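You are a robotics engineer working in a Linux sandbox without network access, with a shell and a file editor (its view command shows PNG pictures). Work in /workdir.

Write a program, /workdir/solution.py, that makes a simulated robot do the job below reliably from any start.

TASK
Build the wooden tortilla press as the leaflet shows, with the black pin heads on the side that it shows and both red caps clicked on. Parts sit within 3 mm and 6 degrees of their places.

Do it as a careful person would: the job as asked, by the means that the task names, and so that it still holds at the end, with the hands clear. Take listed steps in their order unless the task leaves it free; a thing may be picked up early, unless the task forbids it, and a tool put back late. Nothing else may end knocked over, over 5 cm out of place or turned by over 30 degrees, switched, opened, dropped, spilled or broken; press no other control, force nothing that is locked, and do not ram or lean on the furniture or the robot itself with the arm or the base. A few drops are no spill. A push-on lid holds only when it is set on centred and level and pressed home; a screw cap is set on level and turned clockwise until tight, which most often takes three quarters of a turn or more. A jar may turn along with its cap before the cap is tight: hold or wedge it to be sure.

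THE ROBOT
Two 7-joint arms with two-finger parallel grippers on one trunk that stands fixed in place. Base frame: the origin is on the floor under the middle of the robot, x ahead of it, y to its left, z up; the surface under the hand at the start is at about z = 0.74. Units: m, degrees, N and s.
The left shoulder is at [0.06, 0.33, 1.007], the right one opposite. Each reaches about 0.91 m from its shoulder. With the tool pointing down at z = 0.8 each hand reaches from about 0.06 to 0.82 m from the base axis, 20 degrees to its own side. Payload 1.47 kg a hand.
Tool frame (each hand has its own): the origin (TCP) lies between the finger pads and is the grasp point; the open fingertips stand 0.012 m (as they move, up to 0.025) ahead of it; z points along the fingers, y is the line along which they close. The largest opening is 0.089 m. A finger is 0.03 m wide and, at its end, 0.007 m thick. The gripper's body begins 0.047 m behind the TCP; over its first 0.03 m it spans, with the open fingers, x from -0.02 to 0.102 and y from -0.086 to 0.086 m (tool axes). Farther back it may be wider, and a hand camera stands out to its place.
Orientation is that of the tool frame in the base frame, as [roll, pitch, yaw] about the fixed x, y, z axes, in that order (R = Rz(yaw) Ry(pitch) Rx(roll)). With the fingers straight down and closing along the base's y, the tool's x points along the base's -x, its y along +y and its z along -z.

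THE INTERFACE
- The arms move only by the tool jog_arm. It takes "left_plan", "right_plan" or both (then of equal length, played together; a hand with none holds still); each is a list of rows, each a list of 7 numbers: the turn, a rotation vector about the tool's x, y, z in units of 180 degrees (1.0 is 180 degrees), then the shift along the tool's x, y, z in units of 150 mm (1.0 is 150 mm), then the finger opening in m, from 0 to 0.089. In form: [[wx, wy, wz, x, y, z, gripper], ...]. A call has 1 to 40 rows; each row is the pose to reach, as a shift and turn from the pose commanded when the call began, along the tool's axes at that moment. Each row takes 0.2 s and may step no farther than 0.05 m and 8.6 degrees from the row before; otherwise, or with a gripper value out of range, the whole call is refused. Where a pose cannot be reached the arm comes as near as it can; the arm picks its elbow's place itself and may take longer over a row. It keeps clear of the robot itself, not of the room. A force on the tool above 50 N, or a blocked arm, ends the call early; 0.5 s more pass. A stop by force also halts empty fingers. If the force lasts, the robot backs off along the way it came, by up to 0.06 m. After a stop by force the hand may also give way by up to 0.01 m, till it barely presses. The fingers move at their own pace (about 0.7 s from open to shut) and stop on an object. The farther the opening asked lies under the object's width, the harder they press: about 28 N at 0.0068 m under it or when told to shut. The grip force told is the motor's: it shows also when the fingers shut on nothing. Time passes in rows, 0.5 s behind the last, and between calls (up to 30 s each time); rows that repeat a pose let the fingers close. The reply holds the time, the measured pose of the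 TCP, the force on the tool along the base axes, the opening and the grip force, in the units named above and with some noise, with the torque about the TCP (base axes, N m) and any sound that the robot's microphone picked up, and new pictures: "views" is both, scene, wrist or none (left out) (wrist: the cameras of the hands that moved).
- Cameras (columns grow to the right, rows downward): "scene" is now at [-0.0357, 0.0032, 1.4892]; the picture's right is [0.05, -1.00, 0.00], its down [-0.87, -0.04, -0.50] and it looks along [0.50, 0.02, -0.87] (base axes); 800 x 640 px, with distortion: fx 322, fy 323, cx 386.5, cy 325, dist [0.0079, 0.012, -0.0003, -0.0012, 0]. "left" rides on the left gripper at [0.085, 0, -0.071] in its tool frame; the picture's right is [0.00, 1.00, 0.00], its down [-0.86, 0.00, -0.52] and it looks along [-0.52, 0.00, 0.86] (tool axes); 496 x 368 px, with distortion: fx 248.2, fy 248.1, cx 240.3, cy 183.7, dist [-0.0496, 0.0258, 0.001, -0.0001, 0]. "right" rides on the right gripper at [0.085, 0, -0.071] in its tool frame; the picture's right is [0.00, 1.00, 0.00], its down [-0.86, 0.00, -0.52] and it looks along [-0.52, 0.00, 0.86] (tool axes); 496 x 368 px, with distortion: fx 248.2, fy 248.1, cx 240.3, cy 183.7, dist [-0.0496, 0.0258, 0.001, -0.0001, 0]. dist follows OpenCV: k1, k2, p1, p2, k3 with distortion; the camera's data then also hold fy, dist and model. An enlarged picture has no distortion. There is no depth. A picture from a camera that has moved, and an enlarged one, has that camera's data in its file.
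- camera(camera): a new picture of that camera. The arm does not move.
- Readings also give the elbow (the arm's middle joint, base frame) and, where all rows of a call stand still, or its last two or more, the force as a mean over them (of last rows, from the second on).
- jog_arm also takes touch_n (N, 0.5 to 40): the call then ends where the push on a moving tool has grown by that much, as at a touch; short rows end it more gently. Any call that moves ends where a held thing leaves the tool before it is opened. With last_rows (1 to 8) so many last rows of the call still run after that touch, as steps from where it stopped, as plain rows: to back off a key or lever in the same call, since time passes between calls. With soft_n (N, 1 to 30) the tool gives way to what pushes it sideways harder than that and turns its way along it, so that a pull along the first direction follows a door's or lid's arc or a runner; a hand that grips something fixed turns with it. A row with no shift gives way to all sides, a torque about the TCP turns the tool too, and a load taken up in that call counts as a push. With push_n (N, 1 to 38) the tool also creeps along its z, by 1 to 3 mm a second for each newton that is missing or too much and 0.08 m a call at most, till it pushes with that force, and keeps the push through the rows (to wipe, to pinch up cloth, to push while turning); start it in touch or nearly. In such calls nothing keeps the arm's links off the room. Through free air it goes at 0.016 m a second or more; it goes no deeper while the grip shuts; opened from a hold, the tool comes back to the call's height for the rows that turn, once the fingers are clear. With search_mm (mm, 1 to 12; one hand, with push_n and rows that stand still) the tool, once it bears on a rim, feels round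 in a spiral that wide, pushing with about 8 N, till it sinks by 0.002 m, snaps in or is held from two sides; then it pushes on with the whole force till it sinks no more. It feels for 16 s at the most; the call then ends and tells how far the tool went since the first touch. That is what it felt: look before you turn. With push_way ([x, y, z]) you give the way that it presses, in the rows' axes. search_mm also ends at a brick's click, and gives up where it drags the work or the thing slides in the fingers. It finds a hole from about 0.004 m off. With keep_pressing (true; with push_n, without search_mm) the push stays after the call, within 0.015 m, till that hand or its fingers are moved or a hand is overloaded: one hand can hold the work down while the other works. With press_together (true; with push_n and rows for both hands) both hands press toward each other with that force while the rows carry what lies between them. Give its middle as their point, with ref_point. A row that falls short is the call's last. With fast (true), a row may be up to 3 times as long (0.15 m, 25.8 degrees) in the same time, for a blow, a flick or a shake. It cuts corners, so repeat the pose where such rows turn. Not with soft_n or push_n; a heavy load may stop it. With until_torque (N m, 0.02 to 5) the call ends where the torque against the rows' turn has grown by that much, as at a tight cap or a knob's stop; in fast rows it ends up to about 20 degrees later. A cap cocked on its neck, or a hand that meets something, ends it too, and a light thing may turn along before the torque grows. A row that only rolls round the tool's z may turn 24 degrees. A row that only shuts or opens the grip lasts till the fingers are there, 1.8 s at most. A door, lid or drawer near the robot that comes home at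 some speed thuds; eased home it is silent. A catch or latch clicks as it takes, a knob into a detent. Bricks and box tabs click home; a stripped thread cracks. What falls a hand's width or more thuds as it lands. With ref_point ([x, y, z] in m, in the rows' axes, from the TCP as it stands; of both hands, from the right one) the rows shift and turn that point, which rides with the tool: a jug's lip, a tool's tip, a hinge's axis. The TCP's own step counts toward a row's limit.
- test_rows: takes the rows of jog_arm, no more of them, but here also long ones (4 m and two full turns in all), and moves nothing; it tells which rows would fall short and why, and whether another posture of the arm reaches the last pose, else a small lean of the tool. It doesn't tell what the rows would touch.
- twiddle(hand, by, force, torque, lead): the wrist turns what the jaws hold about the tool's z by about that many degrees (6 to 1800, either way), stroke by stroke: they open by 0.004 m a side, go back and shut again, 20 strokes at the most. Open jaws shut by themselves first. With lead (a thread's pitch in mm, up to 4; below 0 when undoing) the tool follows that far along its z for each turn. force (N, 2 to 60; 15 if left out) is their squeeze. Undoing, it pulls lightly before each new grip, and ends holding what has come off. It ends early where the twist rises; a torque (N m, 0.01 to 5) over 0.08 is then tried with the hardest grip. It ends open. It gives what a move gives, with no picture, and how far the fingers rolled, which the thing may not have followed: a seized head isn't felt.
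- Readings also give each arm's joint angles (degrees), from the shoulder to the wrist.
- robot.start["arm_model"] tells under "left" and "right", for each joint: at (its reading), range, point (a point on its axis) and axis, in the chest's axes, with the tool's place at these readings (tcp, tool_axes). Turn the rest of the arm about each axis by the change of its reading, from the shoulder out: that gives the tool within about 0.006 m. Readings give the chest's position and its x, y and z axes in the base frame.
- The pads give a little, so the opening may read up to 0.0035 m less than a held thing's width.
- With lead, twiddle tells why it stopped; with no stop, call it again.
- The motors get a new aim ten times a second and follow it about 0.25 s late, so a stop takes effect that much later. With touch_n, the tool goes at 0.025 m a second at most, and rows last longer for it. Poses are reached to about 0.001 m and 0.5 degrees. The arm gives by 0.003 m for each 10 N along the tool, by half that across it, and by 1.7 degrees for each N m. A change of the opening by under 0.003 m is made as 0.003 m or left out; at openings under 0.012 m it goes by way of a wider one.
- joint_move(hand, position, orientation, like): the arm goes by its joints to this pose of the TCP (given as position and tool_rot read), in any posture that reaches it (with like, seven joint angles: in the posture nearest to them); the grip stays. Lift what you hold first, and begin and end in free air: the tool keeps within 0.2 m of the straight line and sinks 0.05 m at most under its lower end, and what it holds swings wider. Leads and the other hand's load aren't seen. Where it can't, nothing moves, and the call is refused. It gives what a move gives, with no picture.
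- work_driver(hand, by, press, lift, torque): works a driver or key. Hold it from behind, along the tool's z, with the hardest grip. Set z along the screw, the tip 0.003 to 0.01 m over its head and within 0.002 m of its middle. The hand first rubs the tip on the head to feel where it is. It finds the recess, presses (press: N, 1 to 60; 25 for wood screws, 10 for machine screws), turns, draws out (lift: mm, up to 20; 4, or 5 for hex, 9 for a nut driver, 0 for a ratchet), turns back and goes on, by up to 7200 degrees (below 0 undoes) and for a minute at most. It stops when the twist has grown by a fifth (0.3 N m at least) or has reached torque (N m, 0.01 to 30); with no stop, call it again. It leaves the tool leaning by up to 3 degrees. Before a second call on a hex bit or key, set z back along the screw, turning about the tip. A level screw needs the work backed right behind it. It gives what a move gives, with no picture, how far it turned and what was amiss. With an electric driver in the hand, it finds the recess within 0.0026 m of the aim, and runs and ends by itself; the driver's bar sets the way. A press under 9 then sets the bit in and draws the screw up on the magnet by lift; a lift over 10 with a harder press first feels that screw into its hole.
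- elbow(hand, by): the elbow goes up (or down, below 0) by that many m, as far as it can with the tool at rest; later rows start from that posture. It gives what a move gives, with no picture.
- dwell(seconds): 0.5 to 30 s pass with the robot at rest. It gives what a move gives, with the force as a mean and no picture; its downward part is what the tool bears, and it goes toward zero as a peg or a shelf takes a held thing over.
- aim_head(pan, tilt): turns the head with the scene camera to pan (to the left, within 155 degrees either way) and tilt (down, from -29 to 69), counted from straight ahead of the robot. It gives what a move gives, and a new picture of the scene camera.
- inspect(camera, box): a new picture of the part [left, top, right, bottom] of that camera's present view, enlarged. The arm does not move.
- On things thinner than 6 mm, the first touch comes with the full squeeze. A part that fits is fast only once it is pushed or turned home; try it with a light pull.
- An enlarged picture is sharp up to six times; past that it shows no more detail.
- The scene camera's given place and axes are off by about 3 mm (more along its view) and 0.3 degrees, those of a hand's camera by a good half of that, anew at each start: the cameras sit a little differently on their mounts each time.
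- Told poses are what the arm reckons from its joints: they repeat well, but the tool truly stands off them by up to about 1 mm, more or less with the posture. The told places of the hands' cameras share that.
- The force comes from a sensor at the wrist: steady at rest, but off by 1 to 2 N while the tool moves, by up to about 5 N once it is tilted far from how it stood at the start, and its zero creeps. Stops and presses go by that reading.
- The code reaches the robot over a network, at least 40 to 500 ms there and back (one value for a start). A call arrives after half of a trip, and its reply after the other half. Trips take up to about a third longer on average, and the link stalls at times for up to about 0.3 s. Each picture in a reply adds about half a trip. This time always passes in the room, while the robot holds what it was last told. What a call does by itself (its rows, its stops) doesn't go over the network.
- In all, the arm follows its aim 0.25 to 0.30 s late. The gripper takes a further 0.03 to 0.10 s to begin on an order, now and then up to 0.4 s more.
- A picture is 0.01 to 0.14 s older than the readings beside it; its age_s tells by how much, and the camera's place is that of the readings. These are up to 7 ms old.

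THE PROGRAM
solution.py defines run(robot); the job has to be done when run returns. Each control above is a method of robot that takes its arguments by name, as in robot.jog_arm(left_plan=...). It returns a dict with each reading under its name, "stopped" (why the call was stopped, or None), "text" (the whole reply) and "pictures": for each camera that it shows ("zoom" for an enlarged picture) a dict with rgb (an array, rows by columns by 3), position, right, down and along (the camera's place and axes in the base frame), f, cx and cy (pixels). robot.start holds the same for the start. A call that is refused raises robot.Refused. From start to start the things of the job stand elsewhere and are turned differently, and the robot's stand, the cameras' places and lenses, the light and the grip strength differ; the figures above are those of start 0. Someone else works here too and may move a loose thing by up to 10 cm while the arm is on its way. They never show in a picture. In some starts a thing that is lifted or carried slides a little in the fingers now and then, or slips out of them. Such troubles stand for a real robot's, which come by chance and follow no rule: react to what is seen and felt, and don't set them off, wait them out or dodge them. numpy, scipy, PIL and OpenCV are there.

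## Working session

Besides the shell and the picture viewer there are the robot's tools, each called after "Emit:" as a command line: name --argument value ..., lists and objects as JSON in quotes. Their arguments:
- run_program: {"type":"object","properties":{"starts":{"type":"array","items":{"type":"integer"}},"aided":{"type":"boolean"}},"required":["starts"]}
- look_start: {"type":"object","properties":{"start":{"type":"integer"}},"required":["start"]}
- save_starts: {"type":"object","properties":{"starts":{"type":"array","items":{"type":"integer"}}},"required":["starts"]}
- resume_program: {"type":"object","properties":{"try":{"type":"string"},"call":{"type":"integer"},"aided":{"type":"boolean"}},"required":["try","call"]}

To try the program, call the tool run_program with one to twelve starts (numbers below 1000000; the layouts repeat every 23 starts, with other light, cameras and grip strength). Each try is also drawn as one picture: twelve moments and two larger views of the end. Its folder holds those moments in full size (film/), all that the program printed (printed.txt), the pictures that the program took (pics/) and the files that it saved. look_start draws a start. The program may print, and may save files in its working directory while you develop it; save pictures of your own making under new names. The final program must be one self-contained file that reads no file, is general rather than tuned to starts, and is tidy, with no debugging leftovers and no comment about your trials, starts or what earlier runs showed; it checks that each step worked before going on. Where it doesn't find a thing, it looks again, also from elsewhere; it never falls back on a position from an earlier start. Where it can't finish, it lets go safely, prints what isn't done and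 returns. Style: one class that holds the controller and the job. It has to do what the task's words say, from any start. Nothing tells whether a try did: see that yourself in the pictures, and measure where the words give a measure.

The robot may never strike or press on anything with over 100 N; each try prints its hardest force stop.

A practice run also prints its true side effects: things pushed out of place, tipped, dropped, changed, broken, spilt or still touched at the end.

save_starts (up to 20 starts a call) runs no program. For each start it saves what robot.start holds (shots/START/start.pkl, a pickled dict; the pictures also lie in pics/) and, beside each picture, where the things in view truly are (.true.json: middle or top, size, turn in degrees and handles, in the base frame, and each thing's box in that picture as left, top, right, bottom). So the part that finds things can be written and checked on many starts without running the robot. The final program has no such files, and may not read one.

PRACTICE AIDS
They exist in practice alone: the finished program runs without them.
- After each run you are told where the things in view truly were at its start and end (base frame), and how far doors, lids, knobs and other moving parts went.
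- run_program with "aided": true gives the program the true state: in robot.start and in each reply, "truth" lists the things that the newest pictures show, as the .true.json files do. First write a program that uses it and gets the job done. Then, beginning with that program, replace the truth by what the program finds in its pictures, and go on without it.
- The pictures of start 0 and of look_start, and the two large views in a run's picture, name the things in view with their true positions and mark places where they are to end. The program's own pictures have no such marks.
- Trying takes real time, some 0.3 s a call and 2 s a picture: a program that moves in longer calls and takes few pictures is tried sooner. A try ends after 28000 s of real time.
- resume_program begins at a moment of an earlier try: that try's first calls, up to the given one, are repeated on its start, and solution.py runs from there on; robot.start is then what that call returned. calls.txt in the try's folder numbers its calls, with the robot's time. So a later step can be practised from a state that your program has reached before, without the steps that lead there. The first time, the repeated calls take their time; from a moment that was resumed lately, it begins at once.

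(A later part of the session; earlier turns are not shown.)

```bash
cd /workdir/dev && cat vision.py; cat rp.py replay.py lg ed.py v2.py t3.py; ls /workdir /workdir/* | head -80
```

```text
    def shoot(self, camera, points=None, margin=0.02):
        """A view of the points with a margin round them, or of all that the camera sees."""
        lens = self.lenses[camera]
        size = np.array(lens["rgb"].shape[1::-1])
        low, high = 0 * size, size
        if points is not None:
            pose = self.tool(camera) @ self.mounts[camera] if camera in HANDS else self.camera_pose(lens)
            pixels, depths = project(Record(pose=pose, f=lens["f"], centre=[lens["cx"], lens["cy"]]), points)
            reach = margin * lens["f"] / np.maximum(depths, 0.06)[:, None]
            low = np.clip((pixels - reach).min(0), 0, 0.8 * size)
            high = np.clip((pixels + reach).max(0), low + 0.2 * size, size)
        reply = self.robot.inspect(camera=camera, box=[int(edge) for edge in (*low, *high)])
        return self.make_view(camera, reply["pictures"]["zoom"])

    def make_view(self, camera, picture):
        pose = self.camera_pose(picture) @ self.camera_errors[camera]
        view = Record(camera=camera, pose=pose, f=picture["f"], rgb=picture["rgb"],
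                      centre=np.array([picture["cx"], picture["cy"]]),
                      light=np.log(picture["rgb"].astype(np.float32) + 16),
                      arms=[self.body(hand) for hand in HANDS])
        if camera not in self.table_tints:
            tint = tints(view.rgb)[::4, ::4]
            rows, columns = np.indices(tint.shape[:2]) * 4
            x, y, _ = np.moveaxis(on_plane(view, np.stack([columns, rows], -1), TABLE), -1, 0)
            tint = tint[(x > 0.25) & (x < 0.85) & (np.abs(y) < 0.6)]
            tint = tint[tint[:, 2] > np.percentile(tint[:, 2], 25)]
            self.table_tints[camera] = np.median(tint[tint[:, 0] < np.percentile(tint[:, 0], 15) + 0.09], 0)
        view.says = np.tensordot(EVIDENCE, colour_shares(view.rgb, self.table_tints[camera]), 1)
        return view

    def calibrate(self, view):
        """Learns how a hand's camera sits on its mount from where it shows the open fingers."""
        hand = view.camera
        tool = view.pose @ inverse(self.mounts[hand] @ self.camera_errors[hand])
        fingers = Record(kind="open fingers", shape=SHAPES["open fingers"], pose=tool.copy())
        view.arms = []
        fit_edges([view], [freedom([fingers], tool, 2, 0.01)], [], self.random)
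        if fingers.support > 0.35:
            self.camera_errors[hand] = (inverse(tool @ self.mounts[hand]) @ tool
                                        @ inverse(fingers.pose) @ view.pose)
        return fingers.support > 0.35

    def find_table(self, view):
        green = cv2.morphologyEx(np.uint8(view.says[GREEN] > 0.5), cv2.MORPH_OPEN, np.ones((7, 7)))
        _, labels, stats, _ = cv2.connectedComponentsWithStats(green)
        sizes = stats[:, cv2.CC_STAT_AREA] * (np.arange(len(stats)) > 0)
        points = on_plane(view, pixel_grid(view)[(sizes > 0.25 * sizes.max())[labels]], TABLE)
        middle, size, angle = cv2.minAreaRect(points[:, :2].astype(np.float32))
        pose = shift(*middle, TABLE) @ turn(Z, angle)
        self.table = Record(pose=pose, half=np.array(size) / 2,
                            sides=np.array([points[:, 1].min(), points[:, 1].max()]))

    def inside_table(self, points):
        """How far points lie within the table's edges."""
        local = carry(inverse(self.table.pose), points)
        return (self.table.half - np.abs(local[..., :2])).min(-1)

    # ------------------------------------------------------------ finding things

    def weigh(self, view):
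        """What each pixel says for or against a new thing of each colour."""
        view.evidence = np.where(view.open, view.says, np.minimum(view.says, 0))
        view.evidence[:, ~view.on_table] *= 0.15

    def settle(self, kind, lie, spots, bare=False):
        """Poses of a thing that lies a certain way at spots (x, y, turn), on what is there."""
        shape = SHAPES[kind]
        poses = frame(spots * [1, 1, 0], np.stack([-np.sin(spots[:, 2]), np.cos(spots[:, 2]),
                                                   0 * spots[:, 2]], -1), Z) @ lie
        under = shape.skin[carry(lie, shape.normal)[:, 2] - lie[2, 3] < -0.8]
        points = carry(poses, under[::len(under) // 30 + 1])
        cells = np.clip(np.rint((points[..., :2] + 1.2) / 0.004).astype(int), 0, 599)
        ground = TABLE if bare else self.heights[cells[..., 1], cells[..., 0]]
        poses[:, 2, 3] += (ground - points[..., 2]).max(1)
        return poses

    def guesses(self, views, kind, lie, count=3):
        """The likeliest few poses for a thing of this kind that lies this way."""
        shape = SHAPES[kind]
        colour, size = shape.colours[0], shape.halves.max()
        anchor = carry(lie, shape.poses[0, None, :3, 3])[0]
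        low = carry(lie, shape.skin)[:, 2].min()
        seeds = []
        for view in views:
            pixels = np.argwhere(view.evidence[colour] * view.on_table > 0.4)[:, ::-1]
            if len(pixels):
                heights = TABLE + anchor[2] - low + self.random.choice([0, 0, 0.025], 500)
                seeds.append(on_plane(view, self.random.choice(pixels, 500), heights))
        if not seeds:
            return []
        spots = np.vstack(seeds)
        spin = 0 if kind == "cap" and abs(lie[2, 2]) > 0.9 else 1.5
        spots[:, 2] = self.random.uniform(0, 4.2 * spin, len(spots))
        for scale in (0.3, 0.2, 0.12, 0.07, 0.04, 0):
            poses = self.settle(kind, lie, spots)
            scores = colour_match(views, shape, poses, 150 if scale < 0.1 else 60)[0]
            scores[self.inside_table(spots) < -0.005] = -np.inf
            best = []
            while len(best) < 2 * count and scores.max() > -np.inf:
                best.append(scores.argmax())
                apart = spots - spots[best[-1]]
                scores[(length(apart[:, :2]) < 0.5 * size) & (np.cos(apart[:, 2]) > 0.85)] = -np.inf
            steps = self.random.standard_normal((len(best), 70, 3)) * [size, size, spin] * scale
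            steps[:, 0] = 0
            spots = (spots[best][:, None] + steps).reshape(-1, 3)
        return [Record(kind=kind, shape=shape, pose=poses[k]) for k in best[:count]]

    def lying_freedom(self, thing, mm, degrees, tilt=0.4):
        middle = carry(thing.pose, thing.shape.poses[0, None, :3, 3])[0]
        return freedom([thing], shift(*middle), (mm, mm, 2.5 * tilt), (tilt, tilt, degrees))

    def rate(self, views, things):
        for thing in things:
            score, seen = colour_match(views, thing.shape, thing.pose[None], 999)
            thing.score, thing.seen = score[0], seen[0]
        return sorted((t for t in things if t.score > 0.15 * t.seen), key=lambda t: -t.score)

    def adopt(self, views, thing):
        """Takes a thing into the picture of the table."""
        self.things.append(thing)
        for view in views:
            paint(view, [thing], 2.5 * MM)
            self.weigh(view)
        if thing.kind != "leaflet":
            for points in corners(*solids([thing])):
                top = points[:, 2].max() - (5 * MM if thing.kind == "rest" else 0)
                cells = cv2.convexHull(np.rint((points[:, :2] + 1.2) / 0.004).astype(np.int32))
                foot = cv2.fillConvexPoly(np.zeros(self.heights.shape, np.float32), cells, top)
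                self.heights = np.maximum(self.heights, cv2.erode(foot, np.ones((3, 3))))

    def find(self, views, kinds):
        """Finds things of these kinds, the clearest first, and returns the kinds that are left."""
        kinds = list(kinds)
        while kinds:
            found = self.rate(views, [guess for kind in sorted(set(kinds)) for lie in LIES[kind]
                                      for guess in self.guesses(views, kind, lie)])
            found = [t for t in found[:9] if t.score > 0.7 * found[0].score]
            for thing in found:
                size = thing.shape.halves.max()
                for mm in (25, 6) if thing.kind == "leaflet" else (3 + 30 * size,):
                    fit_edges(views, [self.lying_freedom(thing, mm, min(12, 1 + 0.25 / size))],
                              self.things, self.random)
            found = [t for t in self.rate(views, found) if t.support > 0.3]
            if not found:
                break
            thing = max(found, key=lambda t: t.score * (0.1 + t.support) * (5 + t.pose[2, 2]))
            self.adopt(views, thing)
            kinds.remove(thing.kind)
        return kinds

    def explain(self, views):
        """Works out afresh what is where, and returns the kinds that are not to be seen. The first
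        view is the wide one, which serves only for the leaflet."""
        self.things, self.heights = [], np.full((600, 600), TABLE)
        for view in views:
            pixels = pixel_grid(view)
            view.ways, view.depth = rays(view, pixels), np.full(pixels.shape[:2], np.inf)
            view.on_table = self.inside_table(on_plane(view, pixels, TABLE)) > 0.004
            view.open = np.ones(view.says.shape, bool)
            paint(view, view.arms, 0)
            self.weigh(view)
        missing = self.find(views, ["leaflet"])
        views = views[1:]
        missing += self.find(views, ["board"])
        if "board" not in missing:
            board = self.things[-1]
            if self.board and board.pose[:3, 0] @ self.board.pose[:3, 0] < 0:
                board.pose = board.pose @ turn(Z, 180)
            self.board = board
            if self.seated():
                self.measure_press(views, 5, 2)
            for seat in self.seated():
                self.adopt(views, seat.part)
        known = [seat.kind for seat in self.seated()] + [p.kind for p in self.load.values() if p]
        for kinds in map(list, LOOSE_THINGS):
            for kind in known:
                if kind in kinds:
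                    kinds.remove(kind)
            missing += self.find(views, kinds)
        return missing

    def align(self, scenes, close_views):
        """Learns the scene camera's error from the hands' views of the same things."""
        before = scenes[0].pose
        things = [t for t in self.things if t.kind != "leaflet"]
        rest = [t for t in self.things if t.kind == "leaflet"]
        fit_edges(close_views, [freedom(things + scenes, self.board.pose, (7, 7, 0.1), (0.01, 0.01, 0.4))],
                  rest, self.random)
        fit_edges(scenes[1:] + close_views, [self.lying_freedom(t, 2, 2, 0.2) for t in things]
                  + [freedom(scenes, scenes[0].pose, 3, 0.3)]
                  + [freedom([v], v.pose, 0.5, 0.15) for v in close_views], rest, self.random)
        self.camera_errors["scene"] = self.camera_errors["scene"] @ inverse(before) @ scenes[0].pose

    def overlook(self, x, y):
        """A hand's view down on this place, as a list, which is empty where neither hand gets one."""
        for hand in HANDS if y > self.board.pose[1, 3] else HANDS[::-1]:
            sights = [(lean, 0, -1) for lean in (0, 0.2, 0.4, 0.7, -0.3)]
            if not self.load[hand] and self.viewpoint(hand, np.array([x, y, TABLE]), sights, (0.36, 0.3)):
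                if hand not in self.calibrated:
                    pads = carry(self.tool(hand), np.array([(15, -53, 11), (-15, 53, -20)]) * MM)
                    if self.calibrate(self.shoot(hand, pads, 0.008)):
                        self.calibrated.add(hand)
                view = self.shoot(hand)
                self.need(self.park(hand), "the arm found no way back")
                return [view]
        return []

    def survey(self):
        """Finds everything, with the scene camera and from above with the hands' cameras."""
        for tilt in (53, 45, 62):
            self.take_in(self.robot.aim_head(pan=0, tilt=tilt))
            self.lenses["scene"] = self.state["pictures"]["scene"]
            scenes = [self.shoot("scene")]
            self.find_table(scenes[0])
            x, y = self.table.pose[:2, 3]
            scenes += [self.shoot("scene", np.array([(x + a, y + b * side, TABLE) for a in (-0.33, 0.33)
                                                     for b in (0, 0.58)]), 0.03) for side in (1, -1)]
            missing = self.explain(scenes)
            if "board" not in missing and "leaflet" not in missing:
                break
        else:
            raise RuntimeError("the board or the leaflet is not to be seen")
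        middle = self.board.pose[:2, 3]
        views = self.overlook(*middle + [0, 0.25]) + self.overlook(*middle - [0, 0.25])
        if "scene" not in self.calibrated:
            self.align(scenes, views)
            self.calibrated.add("scene")
        places = [(x + a, y + b) for b in (0.12, -0.12, 0.42, -0.42) for a in (-0.17, 0.17)]
        while (missing := self.explain(scenes + views)) and places:
            views += self.overlook(*places.pop(0)) + self.overlook(*places.pop(0))
        self.need("board" not in missing and "leaflet" not in missing, "the board or the leaflet is lost")
        if not self.seated():
            pins = [t.pose[:3, 3] for t in self.things if t.kind in ("pin", "rest")]
            if pins and carry(inverse(self.board.pose), np.array(pins))[:, 1].mean() > 0:
                self.board.pose = self.board.pose @ turn(Z, 180)
        return scenes + views

    # ------------------------------------------------------------ measuring at close range

    def seated(self):
        return [seat for seat in self.seats if seat.part]

    def others(self, *things):
        return [t for t in self.things if not any(t is u for u in things)]

    def move_press(self, pose):
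        self.board.pose = pose
        for seat in self.seated():
            seat.part.pose = pose @ seat.pose

    def measure_press(self, views, mm, degrees, doubtful=None):
        """Fits the board with the parts in it. These have a little play, the doubtful one more.
        Returns the share of the press's edge points that was found."""
        parts, plays = [self.board], []
        for seat in self.seated():
            seat.part.pose = self.board.pose @ seat.pose
            play = (2, 2) if seat is doubtful else PLAY[seat.kind]
            plays.append(freedom([seat.part], seat.part.pose, *play))
            parts.append(seat.part)
        whole = freedom(parts, self.board.pose, (mm, mm, 0.8), (0.12, 0.12, degrees))
        fit_edges(views, [whole, *plays], self.others(*parts), self.random)
        for seat in self.seated():
            seat.seen = inverse(self.board.pose) @ seat.part.pose
        self.move_press(self.board.pose)
        return sum(p.support * p.shown for p in parts) / max(sum(p.shown for p in parts), 40)

    def grip_freedom(self, hand, mm, degrees):
        """A held part can slide and turn between the pads, but stays flat against them."""
        pads = self.tool(hand) @ shift(0, 0, 15 * MM)
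        return freedom([self.load[hand]], pads, (mm, 0.25, mm), (0.25, degrees, 0.25))

    def measure_load(self, hand):
        """Finds how the part sits in the fingers; it may have slid there."""
        part = self.load[hand]
        view = self.shoot(hand, corners(*solids([part])).reshape(-1, 3), 0.012)
        fits = []
        for mm, degrees, handicap in ((0.6, 0.6, 0), (3, 4, 0.04), (7, 10, 0.08)):
            part.pose = self.tool(hand) @ part.in_hand
            fit_edges([view], [self.grip_freedom(hand, mm, degrees)], [], self.random)
            fits.append(Record(merit=part.support - handicap, pose=part.pose))
        best = max(fits, key=lambda fit: fit.merit)
        if best.merit > 0.25:
            part.in_hand = inverse(self.tool(hand)) @ best.pose
        part.pose = self.tool(hand) @ part.in_hand
        self.note("load", part.kind, [round(f.merit, 2) for f in fits], between(inverse(part.grip), part.in_hand))

    def look_at_seat(self, hand, seat, mm, degrees, doubtful=None):
        """Measures the press round a seat with the camera of the hand that works there."""
        pose = self.board.pose @ seat.pose
        whole = seat.kind in ("lid", "lever")
        near = carry(pose, np.array([(0, 0, 24 * MM if "post" in seat.kind else 0)]))
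        view = self.shoot(hand, None if whole else near, 0.055)
        before = self.board.pose
        support = self.measure_press([view], mm, degrees, doubtful=doubtful)
        self.note("press", round(support, 2), between(before, self.board.pose), [(t.kind[:3], t.shown, round(t.support, 2)) for t in [self.board] + [s.part for s in self.seated()] if t.shown])
        if support < 0.3:
            self.move_press(before)
        return support >= 0.3

    def look_at_part(self, hand, part, mm):
        """Measures a loose part from close by; False if it isn't where it was."""
        view = self.shoot(hand, corners(*solids([part])).reshape(-1, 3), 0.012 + 3 * mm * MM)
        before = part.pose
        degrees = 0.01 if part.kind == "cap" and abs(part.pose[2, 2]) > 0.7 else mm
        fit_edges([view], [self.lying_freedom(part, mm, degrees)], self.others(part), self.random)
        self.note("part", part.kind, round(part.support, 2), part.shown, between(before, part.pose))
        return part.shown > 10 and part.support > 0.4
import sys,time,pickle,glob,os
exec(''.join(open(f'/workdir/dev/{f}.py').read() for f in ('geo','grips','sight','motion','vision','plan','job','util')))
exec(open('/workdir/dev/lab.py').read().split("for f in ('geo','grips','sight','motion','vision','plan','util')))")[1])
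PressBuilder.note=lambda self,*a:None
def rundir(r): return sorted(glob.glob(f'/workdir/runs/{r}' if '_' in str(r) else f'/workdir/runs/*_start{r}'))[-1]
def tape(r):
    start,log=pickle.load(open(rundir(r)+'/tape.pkl','rb'))
    return start,log
def dec(r): return dict(r,pictures={n:dict(p,rgb=cv2.imdecode(p['rgb'],1)) for n,p in r['pictures'].items()})
def restore(r,n):
    """builder as it stood at the last snapshot at or before call n"""
    start,log=tape(r); snaps=pickle.load(open(rundir(r)+'/snaps.pkl','rb'))
    k=max(i for i,s in enumerate(snaps) if s[0]<=n); m,tag,blob=snaps[k]
    b=PressBuilder(Record(start=start)); d=pickle.loads(blob)
    b.__dict__.update(d)
    for t in b.things+[p for p in b.load.values() if p]+[s.part for s in b.seats if s.part]+([b.board] if b.board else []): t.shape=SHAPES[t.kind]
    b.log=log; b.n=m; b.tag=tag
    return b
def view_at(b,n):
    name,k,r=b.log[n-1]; assert name=='inspect',name
    st=[x[2] for x in b.log[:n] if isinstance(x[2],dict) and 'left_position' in x[2]][-1]
    b.state=st
    return b.make_view(k['camera'],dec(r)['pictures']['zoom'])
# replays a tape through the current solution.py (writes log/snaps into /tmp/replay or the run dir)
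import sys,pickle,os,glob,cv2
r=sorted(glob.glob(f'/workdir/runs/{sys.argv[1]}'))[-1]
start,log=pickle.load(open(r+'/tape.pkl','rb'))
class Refused(Exception): pass
class R:
    def __init__(s): s.start,s.Refused,s.i=start,Refused,0
    def __getattr__(s,name):
        def call(**k):
            n,_,rep=log[s.i]; s.i+=1
            if n!=name or s.i>int(sys.argv[2]): raise SystemExit(f'ends at {s.i} {n} {name}')
            if isinstance(rep,str): raise Refused(rep)
            return dict(rep,pictures={n:dict(p,rgb=cv2.imdecode(p['rgb'],1)) for n,p in rep['pictures'].items()})
        return call
os.makedirs('/tmp/replay',exist_ok=True); os.chdir('/tmp/replay'); os.system('rm -f *')
sys.path.insert(0,'/workdir'); import solution
try: solution.run(R())
finally:
    if not os.path.exists(r+'/snaps.pkl'): os.system(f'cp snaps.pkl {r}/')
#!/bin/bash
# lg run from to
awk -v a=$2 -v b=$3 '$1>=a && $1<=b && $2!="things"' /workdir/runs/$1/log.txt | sed 's/stopped in row \([0-9]*\).*/stop\1/; s/-0\.0\b/0/g; s/\b0\.0\b/0/g; s/  */ /g' | cut -c1-${4:-150}
def sub(p,*pairs):
    p='/workdir/dev/'+p; s=open(p).read()
    for a,b in zip(pairs[::2],pairs[1::2]):
        assert s.count(a)==1,(p,a,s.count(a)); s=s.replace(a,b)
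    open(p,'w').write(s)
def between(p,a,b,new):
    p='/workdir/dev/'+p; s=open(p).read(); i=s.index(a); j=s.index(b,i) if b else len(s)
    open(p,'w').write(s[:i]+new+s[j:])
exec(open('/workdir/dev/rp.py').read())
ims=[]
for n in map(int,sys.argv[1:]):
    b,vs,tr=survey(n); b.find_table(vs[0]); t=time.time()
    for k in (3,5):
        old=b.camera_errors[vs[k].camera]; b.calibrate(vs[k+1]); vs[k].pose=vs[k].pose@b.camera_errors[vs[k].camera]
    sc=vs[:3]; cl=[vs[3],vs[5]]
    m=b.explain(sc); b.align(sc,cl); m=b.explain(sc+cl)
    print(n,f'{time.time()-t:.0f}s',m,compare(b.things,tr).replace(' s0',' '))
    L=[t for t in b.things if t.kind=='leaflet']; T=[t for t in tr if t.kind=='leaflet']
    if T and L: print('   leaflet',between(T[0].pose,L[0].pose)*[1e3,1e3,1e3,57,57,57])
    pickle.dump([(t.kind,t.pose) for t in b.things],open(f'/tmp/things{n}.pkl','wb'))
    ims+=[draw(v,b.things) for v in sc[1:]+cl]
    cv2.imwrite(f'/tmp/sv{n}.png',np.vstack([np.hstack([cv2.resize(i,(700,540)) for i in ims[-4:][k:k+2]]) for k in (0,2)])[:,:,::-1])
exec(open('/workdir/dev/lab.py').read())
import sys
def setup(n):
    s=pickle.load(open(f'/workdir/shots/{n}/start.pkl','rb'))
    b=PressBuilder(Record(start=s))
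    for h in HANDS:
        side = np.sign(b.arms[h].points[0, 1])
        pose = shift(0.29, 0.45 * side, 1.15) @ turn(Z, 90 * side) @ DOWN
        s[h+'_joint angles']=np.degrees(b.solve(h, pose[None])[0][0]); s[h+'_position']=pose[:3,3]; s[h+'_tool_rot']=Rotation.from_matrix(pose[:3,:3]).as_euler('xyz',True)
    b.find_table(b.make_view('scene',undist(s['pictures']['scene'])))
    b.table.half=np.sort(b.table.half*0+[.36,.65])[np.argsort(np.argsort(b.table.half))]; b.table.sides=b.table.pose[1,3]+np.array([-.65,.65])
    b.things=truth_things(all_truth(n))
    for t in b.things:
        if t.kind=='cap' and abs(t.pose[2,2])<.9: print('cap?')
    if n in (5,6,10,11,20,21): b.things=[Record(kind=k,shape=SHAPES[k],pose=p) for k,p in pickle.load(open(f'/tmp/things{n}.pkl','rb'))]
    b.board=[t for t in b.things if t.kind=='board'][0]
    pins=np.mean([t.pose[:3,3] for t in b.things if t.kind=='pin'],0)
    if (inverse(b.board.pose)@[*pins,1])[1]>0: b.board.pose=b.board.pose@turn(Z,180)
    if not any(t.kind=='leaflet' for t in b.things) and n==5: b.things.append(Record(kind='leaflet',shape=SHAPES['leaflet'],pose=shift(.49,.1,TABLE)))
    return b
from itertools import product
if __name__=='__main__':
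  for n in map(int,sys.argv[1:]) if sys.argv[1:] else range(23):
    t=time.time(); b=setup(n); out=[]
    for step in b.steps:
        c=0
        while any(not s.part for s in step) and c<8:
            c+=1
            try: m=b.plan(step)
            except RuntimeError as e:
                out.append('XXX '+str(e))
                for s in step:
                    if not s.part:
                        s.part=[t for t in b.others(*[x.part for x in b.seats]) if t.kind==s.kind][0]; s.part.pose=b.board.pose@s.pose
                break
            lean=np.degrees(np.arccos(-(m.put.pose@m.grip)[2,2]))
            out.append(f'{m.part.kind[:3]}:{m.hand[0]}{m.cost:.1f}'+('' if m.seat else '*'))
            m.part.pose=m.put.pose
            if m.seat:
                m.seat.part=m.part
                if m.seat.kind=='cap':
                    for s,sd in((m.seat.guides[0],-1),(m.seat,1)):
                        f=b.stances(b.hand_on_side(sd),s.part,PUSHES[s.kind],[s.part.pose],b.way_in(m.seat)*[sd,sd,1],gap=0); out.append(f'p{f.costs.min():.1f}')
    print(n,b.board.pose[:2,3],round(np.degrees(np.arctan2(b.board.pose[1,0],b.board.pose[0,0]))),' '.join(out),round(time.time()-t,1))
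/workdir/solution.py

/workdir:
__pycache__
dev
pics
runs
shots
solution.py
start0

/workdir/__pycache__:
solution.cpython-313.pyc

/workdir/dev:
base.py
c1.py
carve.py
debug.py
e1.py
e2.py
e3.py
e4.py
e5.py
e6.py
e7.py
ed.py
geo.py
grips.py
job.py
kin.py
lab.py
lg
m1.py
m2.py
m3.py
meas.py
mk
mont.py
motion.py
plan.py
q.py
replay.py
rp.py
sight.py
t1.py
t2.py
t3.py
t4.py
util.py
v1.py
v2.py
v3.py
v4.py
vision.py

/workdir/pics:
board.png
leaf.png
lever.png
lid.png
m.png
m2.png
short.png
st0.png
st1.png
st2.png
st3.png
tall.png

/workdir/runs:
001_start0
004_start0
005_start0
006_start0
006_start1
006_start5
007_start10
007_start11
007_start12
```

```bash
cd /workdir/dev && ./lg 013_start6 20 75 210; ls /workdir/runs/013_start6 | head -60; cat util.py lab.py
```

```text
21 part short post 0.9 109 [0.9 -0.2 -0.7 | -0.1 -0.2 0.1]
23 part short post 0.9 109 [-0.2 -0.2 -0.3 | -0.1 -0.1 -0.1]
28 load short post [0.74 0.7 0.66] [0 0.3 0.2 | -0.1 0.1 0]
29 press 0.72 [-1.0 0.3 -0.3 | 0 0 0] [boa:133:0.72]
32 load short post [0.86 0.82 0.78] [-0.1 0.5 0.3 | 0 0 -0.1]
33 press 0.65 [0 -0.3 0 | 0 0 0.1] [boa:108:0.65]
35 fed short post 0 0.2 [-0.4 -0.1 3.1] None
39 press 0.79 [0.1 0.4 0 | 0 0 -0.1] [boa:99:0.65 sho:109:0.93]
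39 seated short post 0.93 109 [0.2 0.2 0.1 | 0.2 0.1 -0.2]
41 move short post right 7.3 True [ 0.531 -0.172 -0.83 0.453 -0.055 0.773] [ 0.827 -0.06 -0.559 0.696 0.063 0.827]
45 part short post 0.9 127 [0 -0.8 -1.3 | -0.4 -0.1 -0.1]
47 part short post 0.9 109 [0.4 0.2 0.1 | 0.3 -0.2 0]
53 load short post [0.33 0.61 0.6] [-0.6 0.4 -1.2 | 0 0.3 -0.1]
54 press 0.39 [0.4 -0.2 0 | 0 0 -0.1] [sho:16:0.97]
57 load short post [0.33 0.69 0.66] [-6.1 0.9 -2.3 | 0.1 4.6 -0.2]
58 press 0.74 [0 -0.3 -0.1 | 0 0 0] [boa:7:0.87 sho:96:0.73]
60 fed short post 0 21.0 [0.8 0.2 0.7] stop9
62 load short post [0.78 0.74 0.74] [-6.6 1.1 -2.1 | 0.1 4.7 -0.3]
63 press 0.77 [0.3 -0.3 -0.4 | 0 0 0.2] [boa:13:0.81 sho:110:0.76]
65 fed short post 1 21.6 [0.8 0.2 0.9] stop6
68 fed short post 2 21.6 [0.8 0.3 1.2] stop6
71 fed short post 3 22.1 [0.7 0.2 0.7] stop6
74 fed short post 4 21.3 [0.9 0. 0.6] stop7
calls.txt
film
film.png
log.txt
pics
printed.txt
snaps.pkl
solution.py
tape.pkl
v018_survey.jpg
v021_part.jpg
v023_part.jpg
v028_load.jpg
v029_press.jpg
v032_load.jpg
v033_press.jpg
v039_press.jpg
v045_part.jpg
v047_part.jpg
v053_load.jpg
v054_press.jpg
v057_load.jpg
v058_press.jpg
v062_load.jpg
v063_press.jpg
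v131_survey.jpg
v133_load.jpg
v150_survey.jpg
v153_part.jpg
v155_part.jpg
v161_load.jpg
v162_press.jpg
v165_load.jpg
v166_press.jpg
v172_press.jpg
v177_part.jpg
v179_part.jpg
v184_load.jpg
v185_press.jpg
v188_load.jpg
v189_press.jpg
v195_press.jpg
v199_part.jpg
v201_part.jpg
v207_load.jpg
v208_press.jpg
v211_load.jpg
v212_press.jpg
v218_press.jpg
v223_part.jpg
v225_part.jpg
v230_load.jpg
v231_press.jpg
v246_survey.jpg
v248_load.jpg
import json,pickle,glob
KIND={'press board':'board','short hinge post':'short post','tall lever post':'tall post','painted press lid':'lid','press lever':'lever','steel pin':'pin','red end cap':'cap','parts block':'block','pin rest':'rest','leaflet':'leaflet'}
np.set_printoptions(precision=3,suppress=True,linewidth=170)
def truth_things(tl):
    out=[]
    for t in tl:
        k=KIND[t['name']]; c=np.array(t['centre']); Rz=turn(Z,t['yaw']+90); C=shift(*c)
        if k=='pin':
            T=C@turn(Z,t['yaw']-90)@turn(Y,90)@shift(0,0,-.0305)
            b=[u for u in tl if u['name']=='press board']
            if b and (np.array(b[0]['centre'])-c)@T[:3,2]<0: T=C@turn(Z,t['yaw']+90)@turn(Y,90)@shift(0,0,-.0305)
        elif k=='leaflet': T=shift(c[0],c[1],TABLE)@turn(Z,t['yaw']-90)@shift(.0895)
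        elif t['tilt']>45 and 'post' in k:
            flat=t['foot_top_z'][1]-t['foot_top_z'][0]<.025
            T=C@turn(Z,t['yaw'])@(turn(X,90)@np.eye(4) if flat else turn(Z,90)@turn(Y,90))@shift(0,0,-t['size'][2]/2)
        else: T=C@Rz@shift({'lid':-.018,'lever':-.014}.get(k,0),0,-t['size'][2]/2)
        out.append(Record(kind=k,shape=SHAPES[k],pose=T))
    return out
def all_truth(n):
    seen={}
    for m in (n,n+23):
      for f in glob.glob(f'/workdir/shots/{m}/pics/*.true.json'):
        for t in json.load(open(f))['things']: seen[(t['name'],round(t['centre'][0],2),round(t['centre'][1],2))]=t
    return list(seen.values())
def load_pic(p):
    c=json.load(open(p+'.json')); c['rgb']=cv2.imread(p+'.png')[:,:,::-1].copy(); return c
import re
def resumed(robot,n):
    s0=pickle.load(open(f'/workdir/shots/{n}/start.pkl','rb'))
    b=PressBuilder(Record(start=s0)); b.robot=robot; b.state=robot.start
    b.opening={h:min(.089,b.width(h)) for h in HANDS}
    return b
def say(b,tag,*hands):
    t=b.state['text']
    extra=[l[:150] for l in t.split('\n') if not l.startswith(('left_','right_','time','chest','head','stopped')) and 'allow a turn' not in l]
    print(tag,*[f'{h[0]} p{b.tool(h)[:3,3].round(4)} F{b.force(h)} w{b.width(h)}' for h in hands],(b.state['stopped'] or '')[:70],extra or '')
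import time
exec(''.join(open(f'/workdir/dev/{f}.py').read() for f in ('geo','grips','sight','motion','vision','plan','util')))
def undist(p):
    if p.get('dist') is None or not np.any(p['dist']): return p
    K=np.array([[p['f'],0,p['cx']],[0,p.get('fy',p['f']),p['cy']],[0,0,1]]); K2=K.copy(); K2[1,1]=K2[0,0]
    h,w=p['rgb'].shape[:2]; m=cv2.initUndistortRectifyMap(K,np.array(p['dist'],float),None,K2,(w,h),cv2.CV_32FC1)
    return dict(p,rgb=cv2.remap(p['rgb'],*m,cv2.INTER_CUBIC,borderMode=cv2.BORDER_REPLICATE))
def survey(n):
    f=sorted(glob.glob(f'/workdir/runs/*_start{n}/survey.pkl'))[-1]
    log,start=pickle.load(open(f,'rb'))
    b=PressBuilder(Record(start=start)); vs=[]
    for name,p,st in log:
        b.state=st; vs.append(b.make_view(name,undist(p)))
    return b,vs,truth_things(start['truth'])
PAL=np.array([(60,160,60),(240,220,120),(150,80,30),(255,0,0),(0,0,0),(190,190,190),(0,200,200)],float)
def classes(v): return np.uint8(np.tensordot(v.shares,PAL,(0,0))+(1-v.shares.sum(0))[...,None]*np.array([255,0,255]))
def draw(v,things,im=None,s=1):
    im=cv2.resize(v.rgb if im is None else im,None,fx=s,fy=s,interpolation=cv2.INTER_CUBIC).copy()
    for t in things:
        l=edge_lines(v,t,solids([u for u in things if u is not t and not(u.kind=='rest' and t.kind=='pin')]+v.arms),9999)
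        for p in l.pixels: cv2.circle(im,tuple(np.int32((p*s+(s-1)/2)*16)),10,(0,0,255),-1,cv2.LINE_AA,4)
    return im
def sheet(ims,cols,w=640,out='/workdir/pics/m.png'):
    h=int(w*.77); ims=[cv2.resize(i,(w,h),interpolation=cv2.INTER_AREA) for i in ims]
    ims+= [ims[0]*0]*(-len(ims)%cols)
    cv2.imwrite(out,np.vstack([np.hstack(ims[i:i+cols]) for i in range(0,len(ims),cols)])[:,:,::-1])
def mid(t): return carry(t.pose,t.shape.poses[0,None,:3,3])[0]
def compare(things,truth):
    out=[]
    for t in truth:
        c=[u for u in things if u.kind==t.kind]
        if not c: out.append(t.kind+':MISSING'); continue
        u=min(c,key=lambda u:length(mid(u)-mid(t)))
        like=LIKE_POSES.get(t.kind,HALF_TURNS if t.kind!='leaflet' else HALF_TURNS[:1])
        a=min(np.degrees(length(between(u.pose@S,t.pose)[3:])) for S in like) if len(like)<5 else np.degrees(np.arccos(np.clip(u.pose[:3,2]@t.pose[:3,2],-1,1)))
        d=length(mid(u)-mid(t))*1e3
        out.append(f'{t.kind[:3]} {d:.0f}/{a:.0f} s{u.support:.2f}'+(' BAD' if d>9 or a>12 else ''))
    return '; '.join(out)
```

```bash
cd /workdir/dev && ./lg 013_start12 330 470 200
```

```text
330 press 0.72 [-0.2 0 -0.4 | 0 0 0] [boa:31:0.76 tal:125:0.73 tal:58:0.93 lid:43:0.68 lev:24:0.92 pin:131:0.58]
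330 seated pin 0.58 131 [-0.6 0.5 0 | 0.1 0 -0.1]
331 setback no cap is to be seen
343 survey 5 9s [[-1.4 2.5 0.2 | 0 0 -0.2] [-1.3 0 -1.9 | 0 0 0] [0.9 -0.7 -3.1 | 0 0 0]]
345 move cap left 1.8 True [-0. 0. -1. 0.665 0.199 0.768] [ 0.003 -0.001 -1. 0.555 0.015 0.841]
348 part cap 0.56 116 [-0.8 -0.4 0.8 | 3.9 -0.1 0]
350 part cap 0.69 119 [-1.1 0.1 -0.3 | 0 -0.1 0]
355 load cap [0.45 0.52 0.48] [-0.4 0.6 -2.1 | 0.1 -3.3 0]
356 press 0.6 [2.2 0 0.2 | 0 0 -0.4] [boa:13:0.53 tal:45:0.84 tal:46:0.4 lid:20:0.41 lev:21:0.76 pin:4:0.34]
361 press 0.73 [-1.6 -0.2 -0.8 | 0 0 0.4] [boa:15:0.72 tal:103:0.84 tal:11:0.91 lid:54:0.76 lev:44:0.9 pin:112:0.54]
364 prop pin [0.1 0.1 0.5 | 0 -0.3 0.2] None
365 load cap [0.55 0.51 0.47] [-0.5 0.6 -1.8 | 0.1 -3.3 0]
366 press 0.54 [1.2 -0.6 0.2 | 0 0 0] [tal:43:0.54 lid:7:0.48 lev:11:0.72 pin:4:0.23]
368 fed cap 0 8.8 [-1.2 0. 0.1] stop7
370 load cap [0.59 0.55 0.51] [-1.0 0.9 -1.4 | 0.2 -3.4 0]
371 press 0.5 [0.2 -0.2 0 | 0 0 0.1] [boa:12:0.36 tal:3:0.69 tal:57:0.46 lid:17:0.47 lev:19:0.7]
373 fed cap 1 7.7 [-1. -0.1 0.3] stop6
375 load cap [0.64 0.6 0.56] [-0.7 0.8 -1.6 | 0.1 -3.5 0]
376 press 0.56 [0 0.2 -0.2 | 0 0 -0.1] [boa:12:0.33 tal:20:0.9 tal:49:0.45 lid:19:0.54 lev:18:0.62]
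378 fed cap 2 4.2 [-1.5 -0.3 0.5] stop8
379 squeeze 0 [0 0.1] False
380 squeeze 1.6 [-0.6 0.8] False
381 squeeze 3.4 [-1.2 1.4] False
382 squeeze 5.1 [-1.0 1.4] False
383 squeeze 7.0 [-1.4 1.8] False
384 squeeze 10.1 [-1.4 2.0] False
385 squeeze 11.7 [-1.4 2.1] False
386 squeeze 14.8 [-1.5 2.3] False
387 squeeze 16.8 [-1.4 2.2] False
388 squeeze 17.0 [-1.3 2.2] False
389 squeeze 18.7 [-1.2 2.2] False
394 press 0.46 [-0.1 -0.3 -0.4 | 0 0 0.2] [boa:26:0.58 tal:41:0.81 tal:125:0.61 lid:17:0.61 lev:21:0.9 cap:122:0.05]
394 seated cap 0.05 122 [0.4 -0.1 -0.4 | 0 0.3 0]
398 press 0.59 [-1.0 -1.3 -0.9 | 0 0 0.2] [boa:12:0.66 tal:13:0.83 tal:97:0.67 lid:49:0.79 lev:35:0.83 cap:92:0.25]
401 prop cap [0 -0.1 -0.4 | 0.1 -0.4 0.4] None
402 squeeze 0 [1.1 1.3] False
403 squeeze 0 [0 3.2] False
404 squeeze -0.1 [1.1 3.8] False
405 squeeze 0.1 [1.1 6.2] False
406 squeeze 0 [-0.1 7.3] False
407 squeeze 0 [0.7 9.0] False
408 setback the cap does not click
426 survey 5 7s [[-1.4 2.5 0.2 | 0 0 -0.2] [-1.3 0 -1.9 | 0 0 0] [0.9 -0.7 -3.1 | 0 0 0]]
431 press 0.77 [0.7 -0.4 -0.9 | 0.1 0 0] [boa:14:0.58 tal:102:0.85 lid:60:0.73 lev:31:0.92 pin:89:0.68]
434 prop pin [0.5 0.2 0.2 | -0.1 0.1 0.1] None
437 press 0.58 [-0.4 -2.1 -0.3 | 0 0 0.1] [boa:12:0.78 tal:10:0.86 tal:97:0.67 lid:47:0.73 lev:35:0.84 cap:91:0.26]
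440 prop cap [0.8 0.1 0.3 | 0.1 -0.1 0] None
441 squeeze 0 [0.9 1.9] False
442 squeeze 0.2 [1.0 3.8] False
443 squeeze 0.3 [0.4 4.9] False
444 squeeze 1.3 [0 5.4] False
445 squeeze 2.5 [-0.8 6.3] False
446 squeeze 4.2 [-0.8 6.5] False
447 squeeze 6.2 [-1.2 7.1] False
448 squeeze 7.7 [-1.4 7.6] False
449 squeeze 11.3 [-1.4 7.7] False
450 squeeze 13.0 [-1.5 8.0] False
451 squeeze 14.8 [-1.4 8.0] False
452 squeeze 16.7 [-1.4 8.1] False
453 squeeze 20.0 [-1.3 8.2] False
454 squeeze 21.8 [-1.5 8.4] False
455 squeeze 25.9 [-1.5 8.5] False
456 squeeze 27.5 [-1.6 8.8] False
457 squeeze 30.2 [-1.8 9.1] False
458 setback the cap does not click
```

```bash
cd /workdir/dev && cat mont.py; R=/workdir/runs/013_start12; ls $R/v3[3-9]* $R/v4*; python3 mont.py /workdir/pics/m.png 3 $R/v350_part.jpg $R/v355_load.jpg $R/v366_press.jpg $R/v375_load.jpg $R/v376_press.jpg $R/v394_press.jpg; R=/workdir/runs/013_start6;  python3 mont.py /workdir/pics/m2.png 3 $R/v047_part.jpg $R/v053_load.jpg $R/v054_press.jpg $R/v057_load.jpg $R/v062_load.jpg $R/v063_press.jpg
```

```text
import sys
from PIL import Image, ImageDraw
out,cols=sys.argv[1],int(sys.argv[2]); fs=sys.argv[3:]
sc=1.0
if fs[0].startswith('x'): sc=float(fs[0][1:]); fs=fs[1:]
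ims=[Image.open(f).convert('RGB') for f in fs]
w,h=ims[0].size; w=int(w*sc);h=int(h*sc)
W=Image.new('RGB',(w*cols,h*((len(ims)+cols-1)//cols)))
for i,im in enumerate(ims):
    im=im.resize((w,h),Image.LANCZOS); ImageDraw.Draw(im).text((3,3),fs[i].split('/')[-1],fill=(255,255,0)); W.paste(im,((i%cols)*w,(i//cols)*h))
W.save(out)
/workdir/runs/013_start12/v330_press.jpg
/workdir/runs/013_start12/v343_survey.jpg
/workdir/runs/013_start12/v348_part.jpg
/workdir/runs/013_start12/v350_part.jpg
/workdir/runs/013_start12/v355_load.jpg
/workdir/runs/013_start12/v356_press.jpg
/workdir/runs/013_start12/v361_press.jpg
/workdir/runs/013_start12/v365_load.jpg
/workdir/runs/013_start12/v366_press.jpg
/workdir/runs/013_start12/v370_load.jpg
/workdir/runs/013_start12/v371_press.jpg
/workdir/runs/013_start12/v375_load.jpg
/workdir/runs/013_start12/v376_press.jpg
/workdir/runs/013_start12/v394_press.jpg
/workdir/runs/013_start12/v398_press.jpg
/workdir/runs/013_start12/v426_survey.jpg
/workdir/runs/013_start12/v431_press.jpg
/workdir/runs/013_start12/v437_press.jpg
```

View /workdir/pics/m.png

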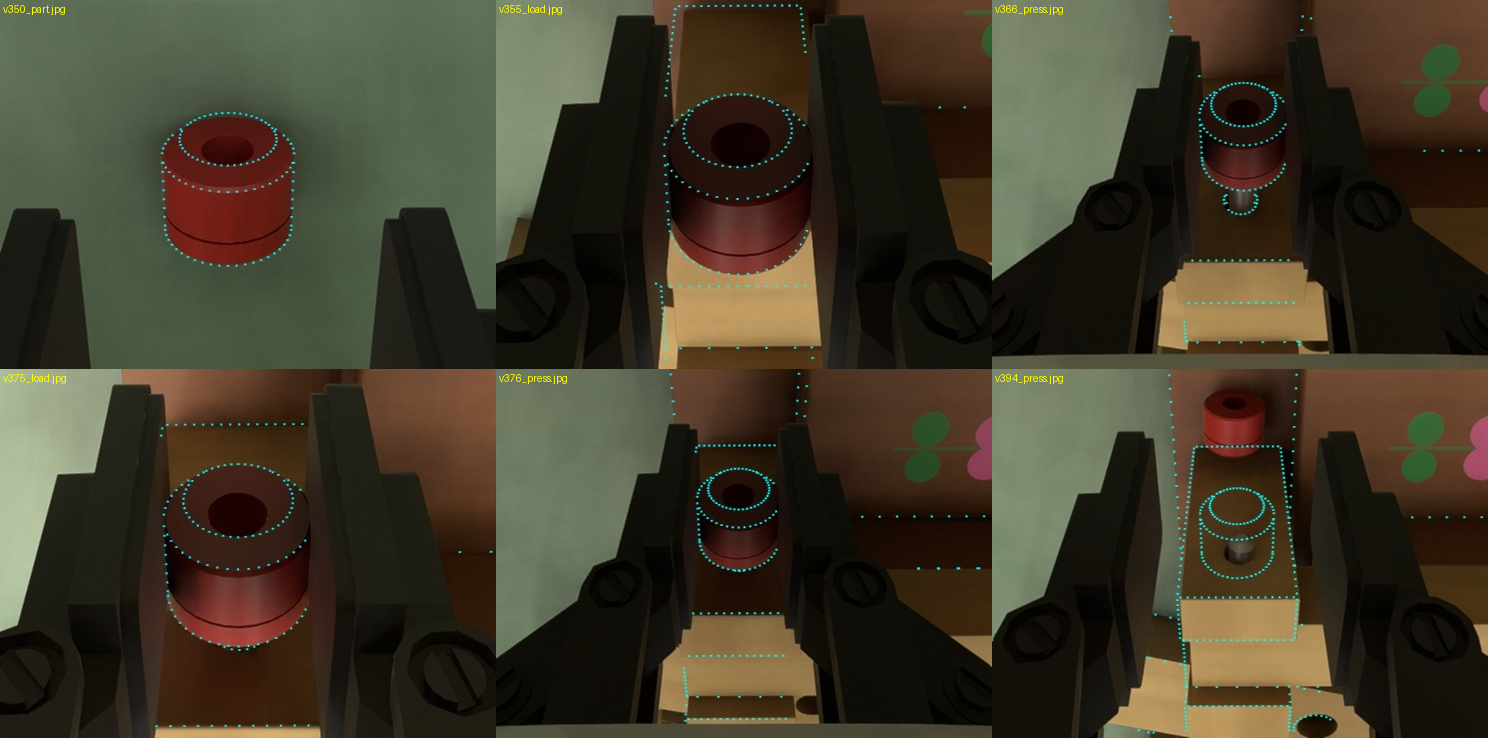

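View /workdir/pics/m2.png

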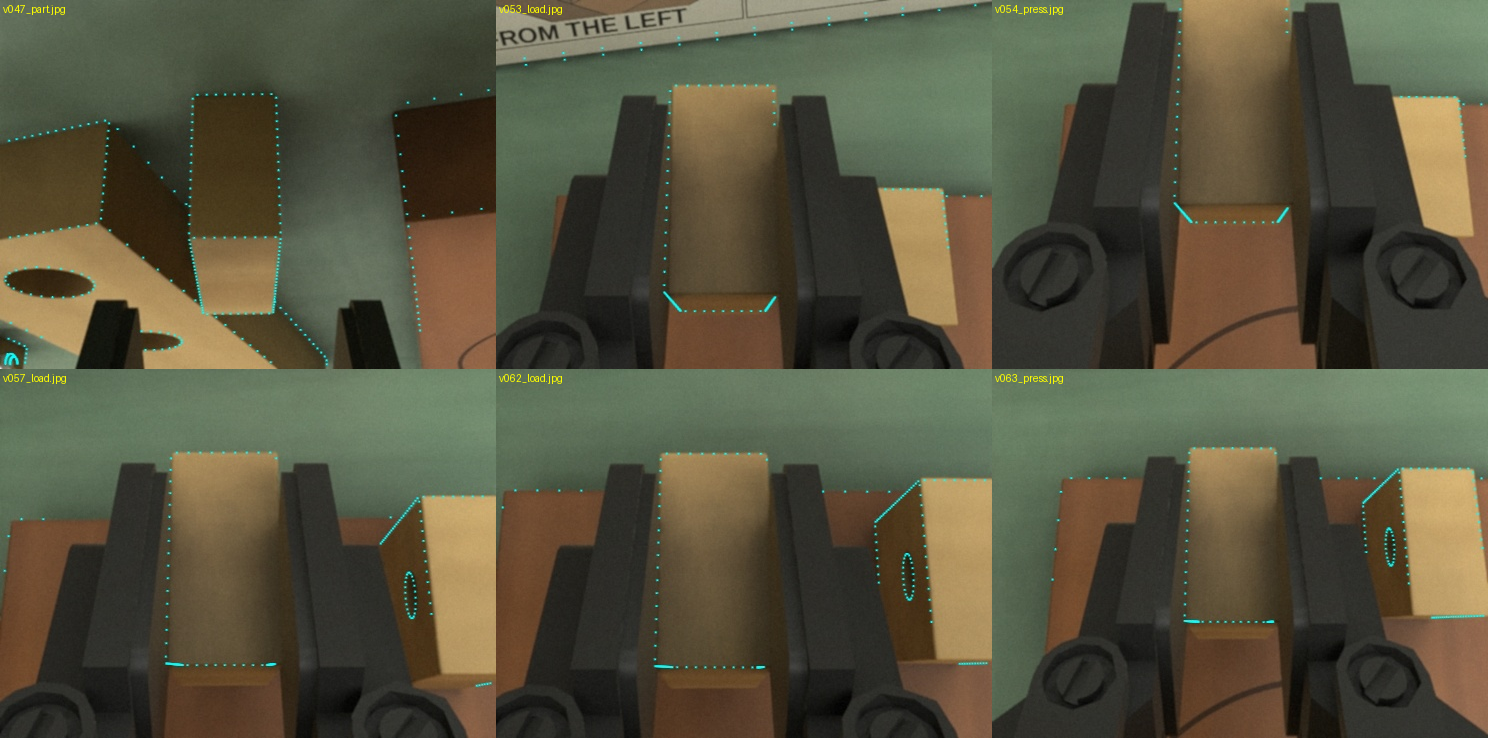

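```bash
cd /workdir/dev && grep -n "cap" /workdir/runs/013_start12/log.txt | grep -v things | head -20 | cut -c1-170; grep things /workdir/runs/013_start12/log.txt | cut -c1-900; grep -n "cap" /workdir/runs/013_start4/log.txt | grep -v things | grep -E "part|load" | head
```

```text
71:177 move cap left 5.0 True [-0.469 -0.776 -0.423  0.478  0.072  0.767] [ 0.128 -0.402 -0.907  0.74   0.084  0.82 ]
72:180 part cap 0.84 123 [-1.4 -1.1 -0.3 | 0.0 0.1 0.0]
73:182 part cap 0.81 125 [0.2 -0.2 -0.2 | 0.0 0.0 -0.0]
75:186 setback the arm found no way to the cap's place
78:202 load cap [0.84 0.8 0.76] [-0.2 0.4 -0.1 | 0.0 0.1 -0.0]
79:207 move cap left 5.8 True [ 0.87  -0.254 -0.423  0.517 -0.308  0.768] [ 0.129 -0.398 -0.908  0.739  0.083  0.821]
80:211 part cap 0.85 123 [-2.6 0.9 -0.5 | -0.0 0.1 -0.0]
81:213 part cap 0.83 125 [0.0 -0.1 -0.4 | 0.0 0.1 0.0]
82:219 load cap [0.8 0.78 0.74] [0.7 0.4 -0.8 | 0.1 0.1 -0.0]
86:230 load cap [0.84 0.81 0.76] [0.6 0.4 -1.0 | 0.1 0.2 -0.0]
88:233 fed cap 0 0.1 [-0.7  2.7 -1. ] None
104:253 press 0.76 [0.9 -0.9 0.0 | -0.0 0.0 -0.2] [boa:32:0.74 sho:60:0.76 sho:117:0.64 lid:54:0.86 cap:131:0.84]
105:253 seated cap 0.84 131 [-1.7 0.4 2.3 | 0.0 -0.3 -0.0]
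106:256 press 0.73 [-0.5 -1.0 -0.8 | -0.1 0.0 0.1] [boa:25:0.82 sho:9:0.47 sho:95:0.51 lid:61:0.91 cap:85:0.84]
107:259 prop cap [2.3 -0.1 1.1 | -0.2 0.1 0.2] stopped in row 9 (left hand): the force on the tool changed by as much
128:296 press 0.79 [2.8 -0.1 -0.1 | 0.0 -0.0 -0.7] [boa:12:0.81 sho:31:0.95 sho:31:0.93 lid:87:0.78 pin:27:0.68 cap:28:0.57]
130:300 press 0.82 [-0.0 -0.0 -0.3 | -0.0 -0.0 -0.0] [boa:8:0.87 sho:34:0.93 sho:34:0.94 tal:5:0.86 tal:8:0.85 lid:82:0.82 pin:23:0.67 cap:22:0.57]
132:306 press 0.76 [0.1 0.3 -0.1 | 0.0 -0.0 0.1] [boa:13:0.72 sho:40:0.94 sho:41:0.93 tal:61:0.6 tal:64:0.58 lid:104:0.74 pin:32:0.71 cap:37:0.66 lev:150:0.86]
144:331 setback no cap is to be seen
147:345 move cap left 1.8 True [-0.     0.    -1.     0.665  0.199  0.768] [ 0.003 -0.001 -1.     0.555  0.015  0.841]
18 things [lea:0.858,-0.072,0.743:z1.0:0.81 boa:0.663,-0.006,0.739:z1.0:0.87 lid:0.679,0.236,0.740:z1.0:0.80 blo:0.628,-0.169,0.740:z1.0:0.83 lev:0.564,0.462,0.740:z1.0:0.66 res:0.638,-0.275,0.740:z1.0:0.85 pin:0.606,-0.308,0.755:z0.0:0.60 pin:0.666,-0.312,0.755:z0.0:0.59 tal:0.727,-0.262,0.740:z1.0:0.76 tal:0.755,-0.318,0.740:z1.0:0.83 sho:0.448,-0.204,0.740:z1.0:0.78 sho:0.500,-0.236,0.740:z1.0:0.79 cap:0.467,0.054,0.740:z1.0:0.84 cap:0.537,-0.314,0.740:z1.0:0.82]
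200 things [lea:0.858,-0.072,0.743:z1.0:0.82 boa:0.663,-0.005,0.740:z1.0:0.62 sho:0.766,0.002,0.743:z1.0:0.78 sho:0.750,0.049,0.744:z1.0:0.66 tal:0.576,-0.060,0.744:z1.0:0.64 tal:0.560,-0.013,0.744:z1.0:0.72 lid:0.663,-0.006,0.768:z1.0:0.65 pin:0.769,-0.007,0.799:z0.0:0.52 blo:0.628,-0.169,0.740:z1.0:0.83 lev:0.564,0.461,0.740:z1.0:0.59 res:0.637,-0.275,0.740:z1.0:0.88 pin:0.605,-0.308,0.756:z0.0:0.60 cap:0.537,-0.314,0.740:z1.0:0.79]
343 things [lea:0.857,-0.072,0.744:z1.0:0.68 boa:0.666,-0.005,0.740:z1.0:0.53 sho:0.769,0.000,0.744:z1.0:0.68 sho:0.754,0.048,0.744:z1.0:0.49 tal:0.578,-0.059,0.744:z1.0:0.70 tal:0.563,-0.011,0.744:z1.0:0.67 lid:0.666,-0.005,0.768:z1.0:0.49 pin:0.771,-0.008,0.800:z-0.0:0.51 cap:0.751,0.056,0.800:z-0.0:0.45 lev:0.666,-0.005,0.812:z1.0:0.72 pin:0.580,-0.067,0.824:z-0.0:0.42 blo:0.628,-0.169,0.740:z1.0:0.84 res:0.637,-0.274,0.740:z1.0:0.90 cap:0.672,0.216,0.751:z-0.0:0.60]
426 things [lea:0.857,-0.072,0.744:z1.0:0.70 boa:0.666,-0.006,0.740:z1.0:0.52 sho:0.769,0.000,0.744:z1.0:0.70 sho:0.754,0.048,0.744:z1.0:0.47 tal:0.578,-0.059,0.744:z1.0:0.68 tal:0.563,-0.011,0.744:z1.0:0.69 lid:0.666,-0.006,0.768:z1.0:0.51 pin:0.772,-0.008,0.800:z-0.0:0.52 cap:0.752,0.056,0.800:z-0.0:0.42 lev:0.666,-0.005,0.812:z1.0:0.73 pin:0.581,-0.067,0.824:z-0.0:0.44 cap:0.561,-0.003,0.824:z-0.0:0.06 blo:0.628,-0.169,0.740:z1.0:0.84 res:0.637,-0.274,0.740:z1.0:0.91]
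76:204 part cap 0.97 96 [0.3 -0.2 -0.4 | -0.0 0.0 0.0]
77:206 part cap 0.97 96 [-0.3 -0.5 -0.4 | 0.0 -0.0 0.0]
78:212 load cap [0.83 0.81 0.78] [0.5 -0.1 -0.4 | -0.0 -0.0 -0.0]
82:222 load cap [0.84 0.81 0.78] [0.1 0.1 -0.7 | 0.0 0.0 0.0]
143:328 part cap 0.92 112 [1.2 -0.1 -0.2 | -0.0 -0.1 0.0]
144:330 part cap 0.9 112 [-0.2 0.3 -0.1 | -0.0 -0.1 0.0]
145:335 load cap [0.78 0.79 0.75] [1.5 0.2 -0.7 | 0.0 -4.9 0.0]
147:344 part cap 0.86 122 [-2.3 -1.0 -0.2 | -0.0 0.1 -0.0]
148:346 part cap 0.86 118 [-0.6 -0.0 0.2 | -0.0 0.1 -0.0]
153:367 load cap [0.78 0.74 0.56] [-0.2 0.1 0.6 | -0.0 -0.0 0.0]
```

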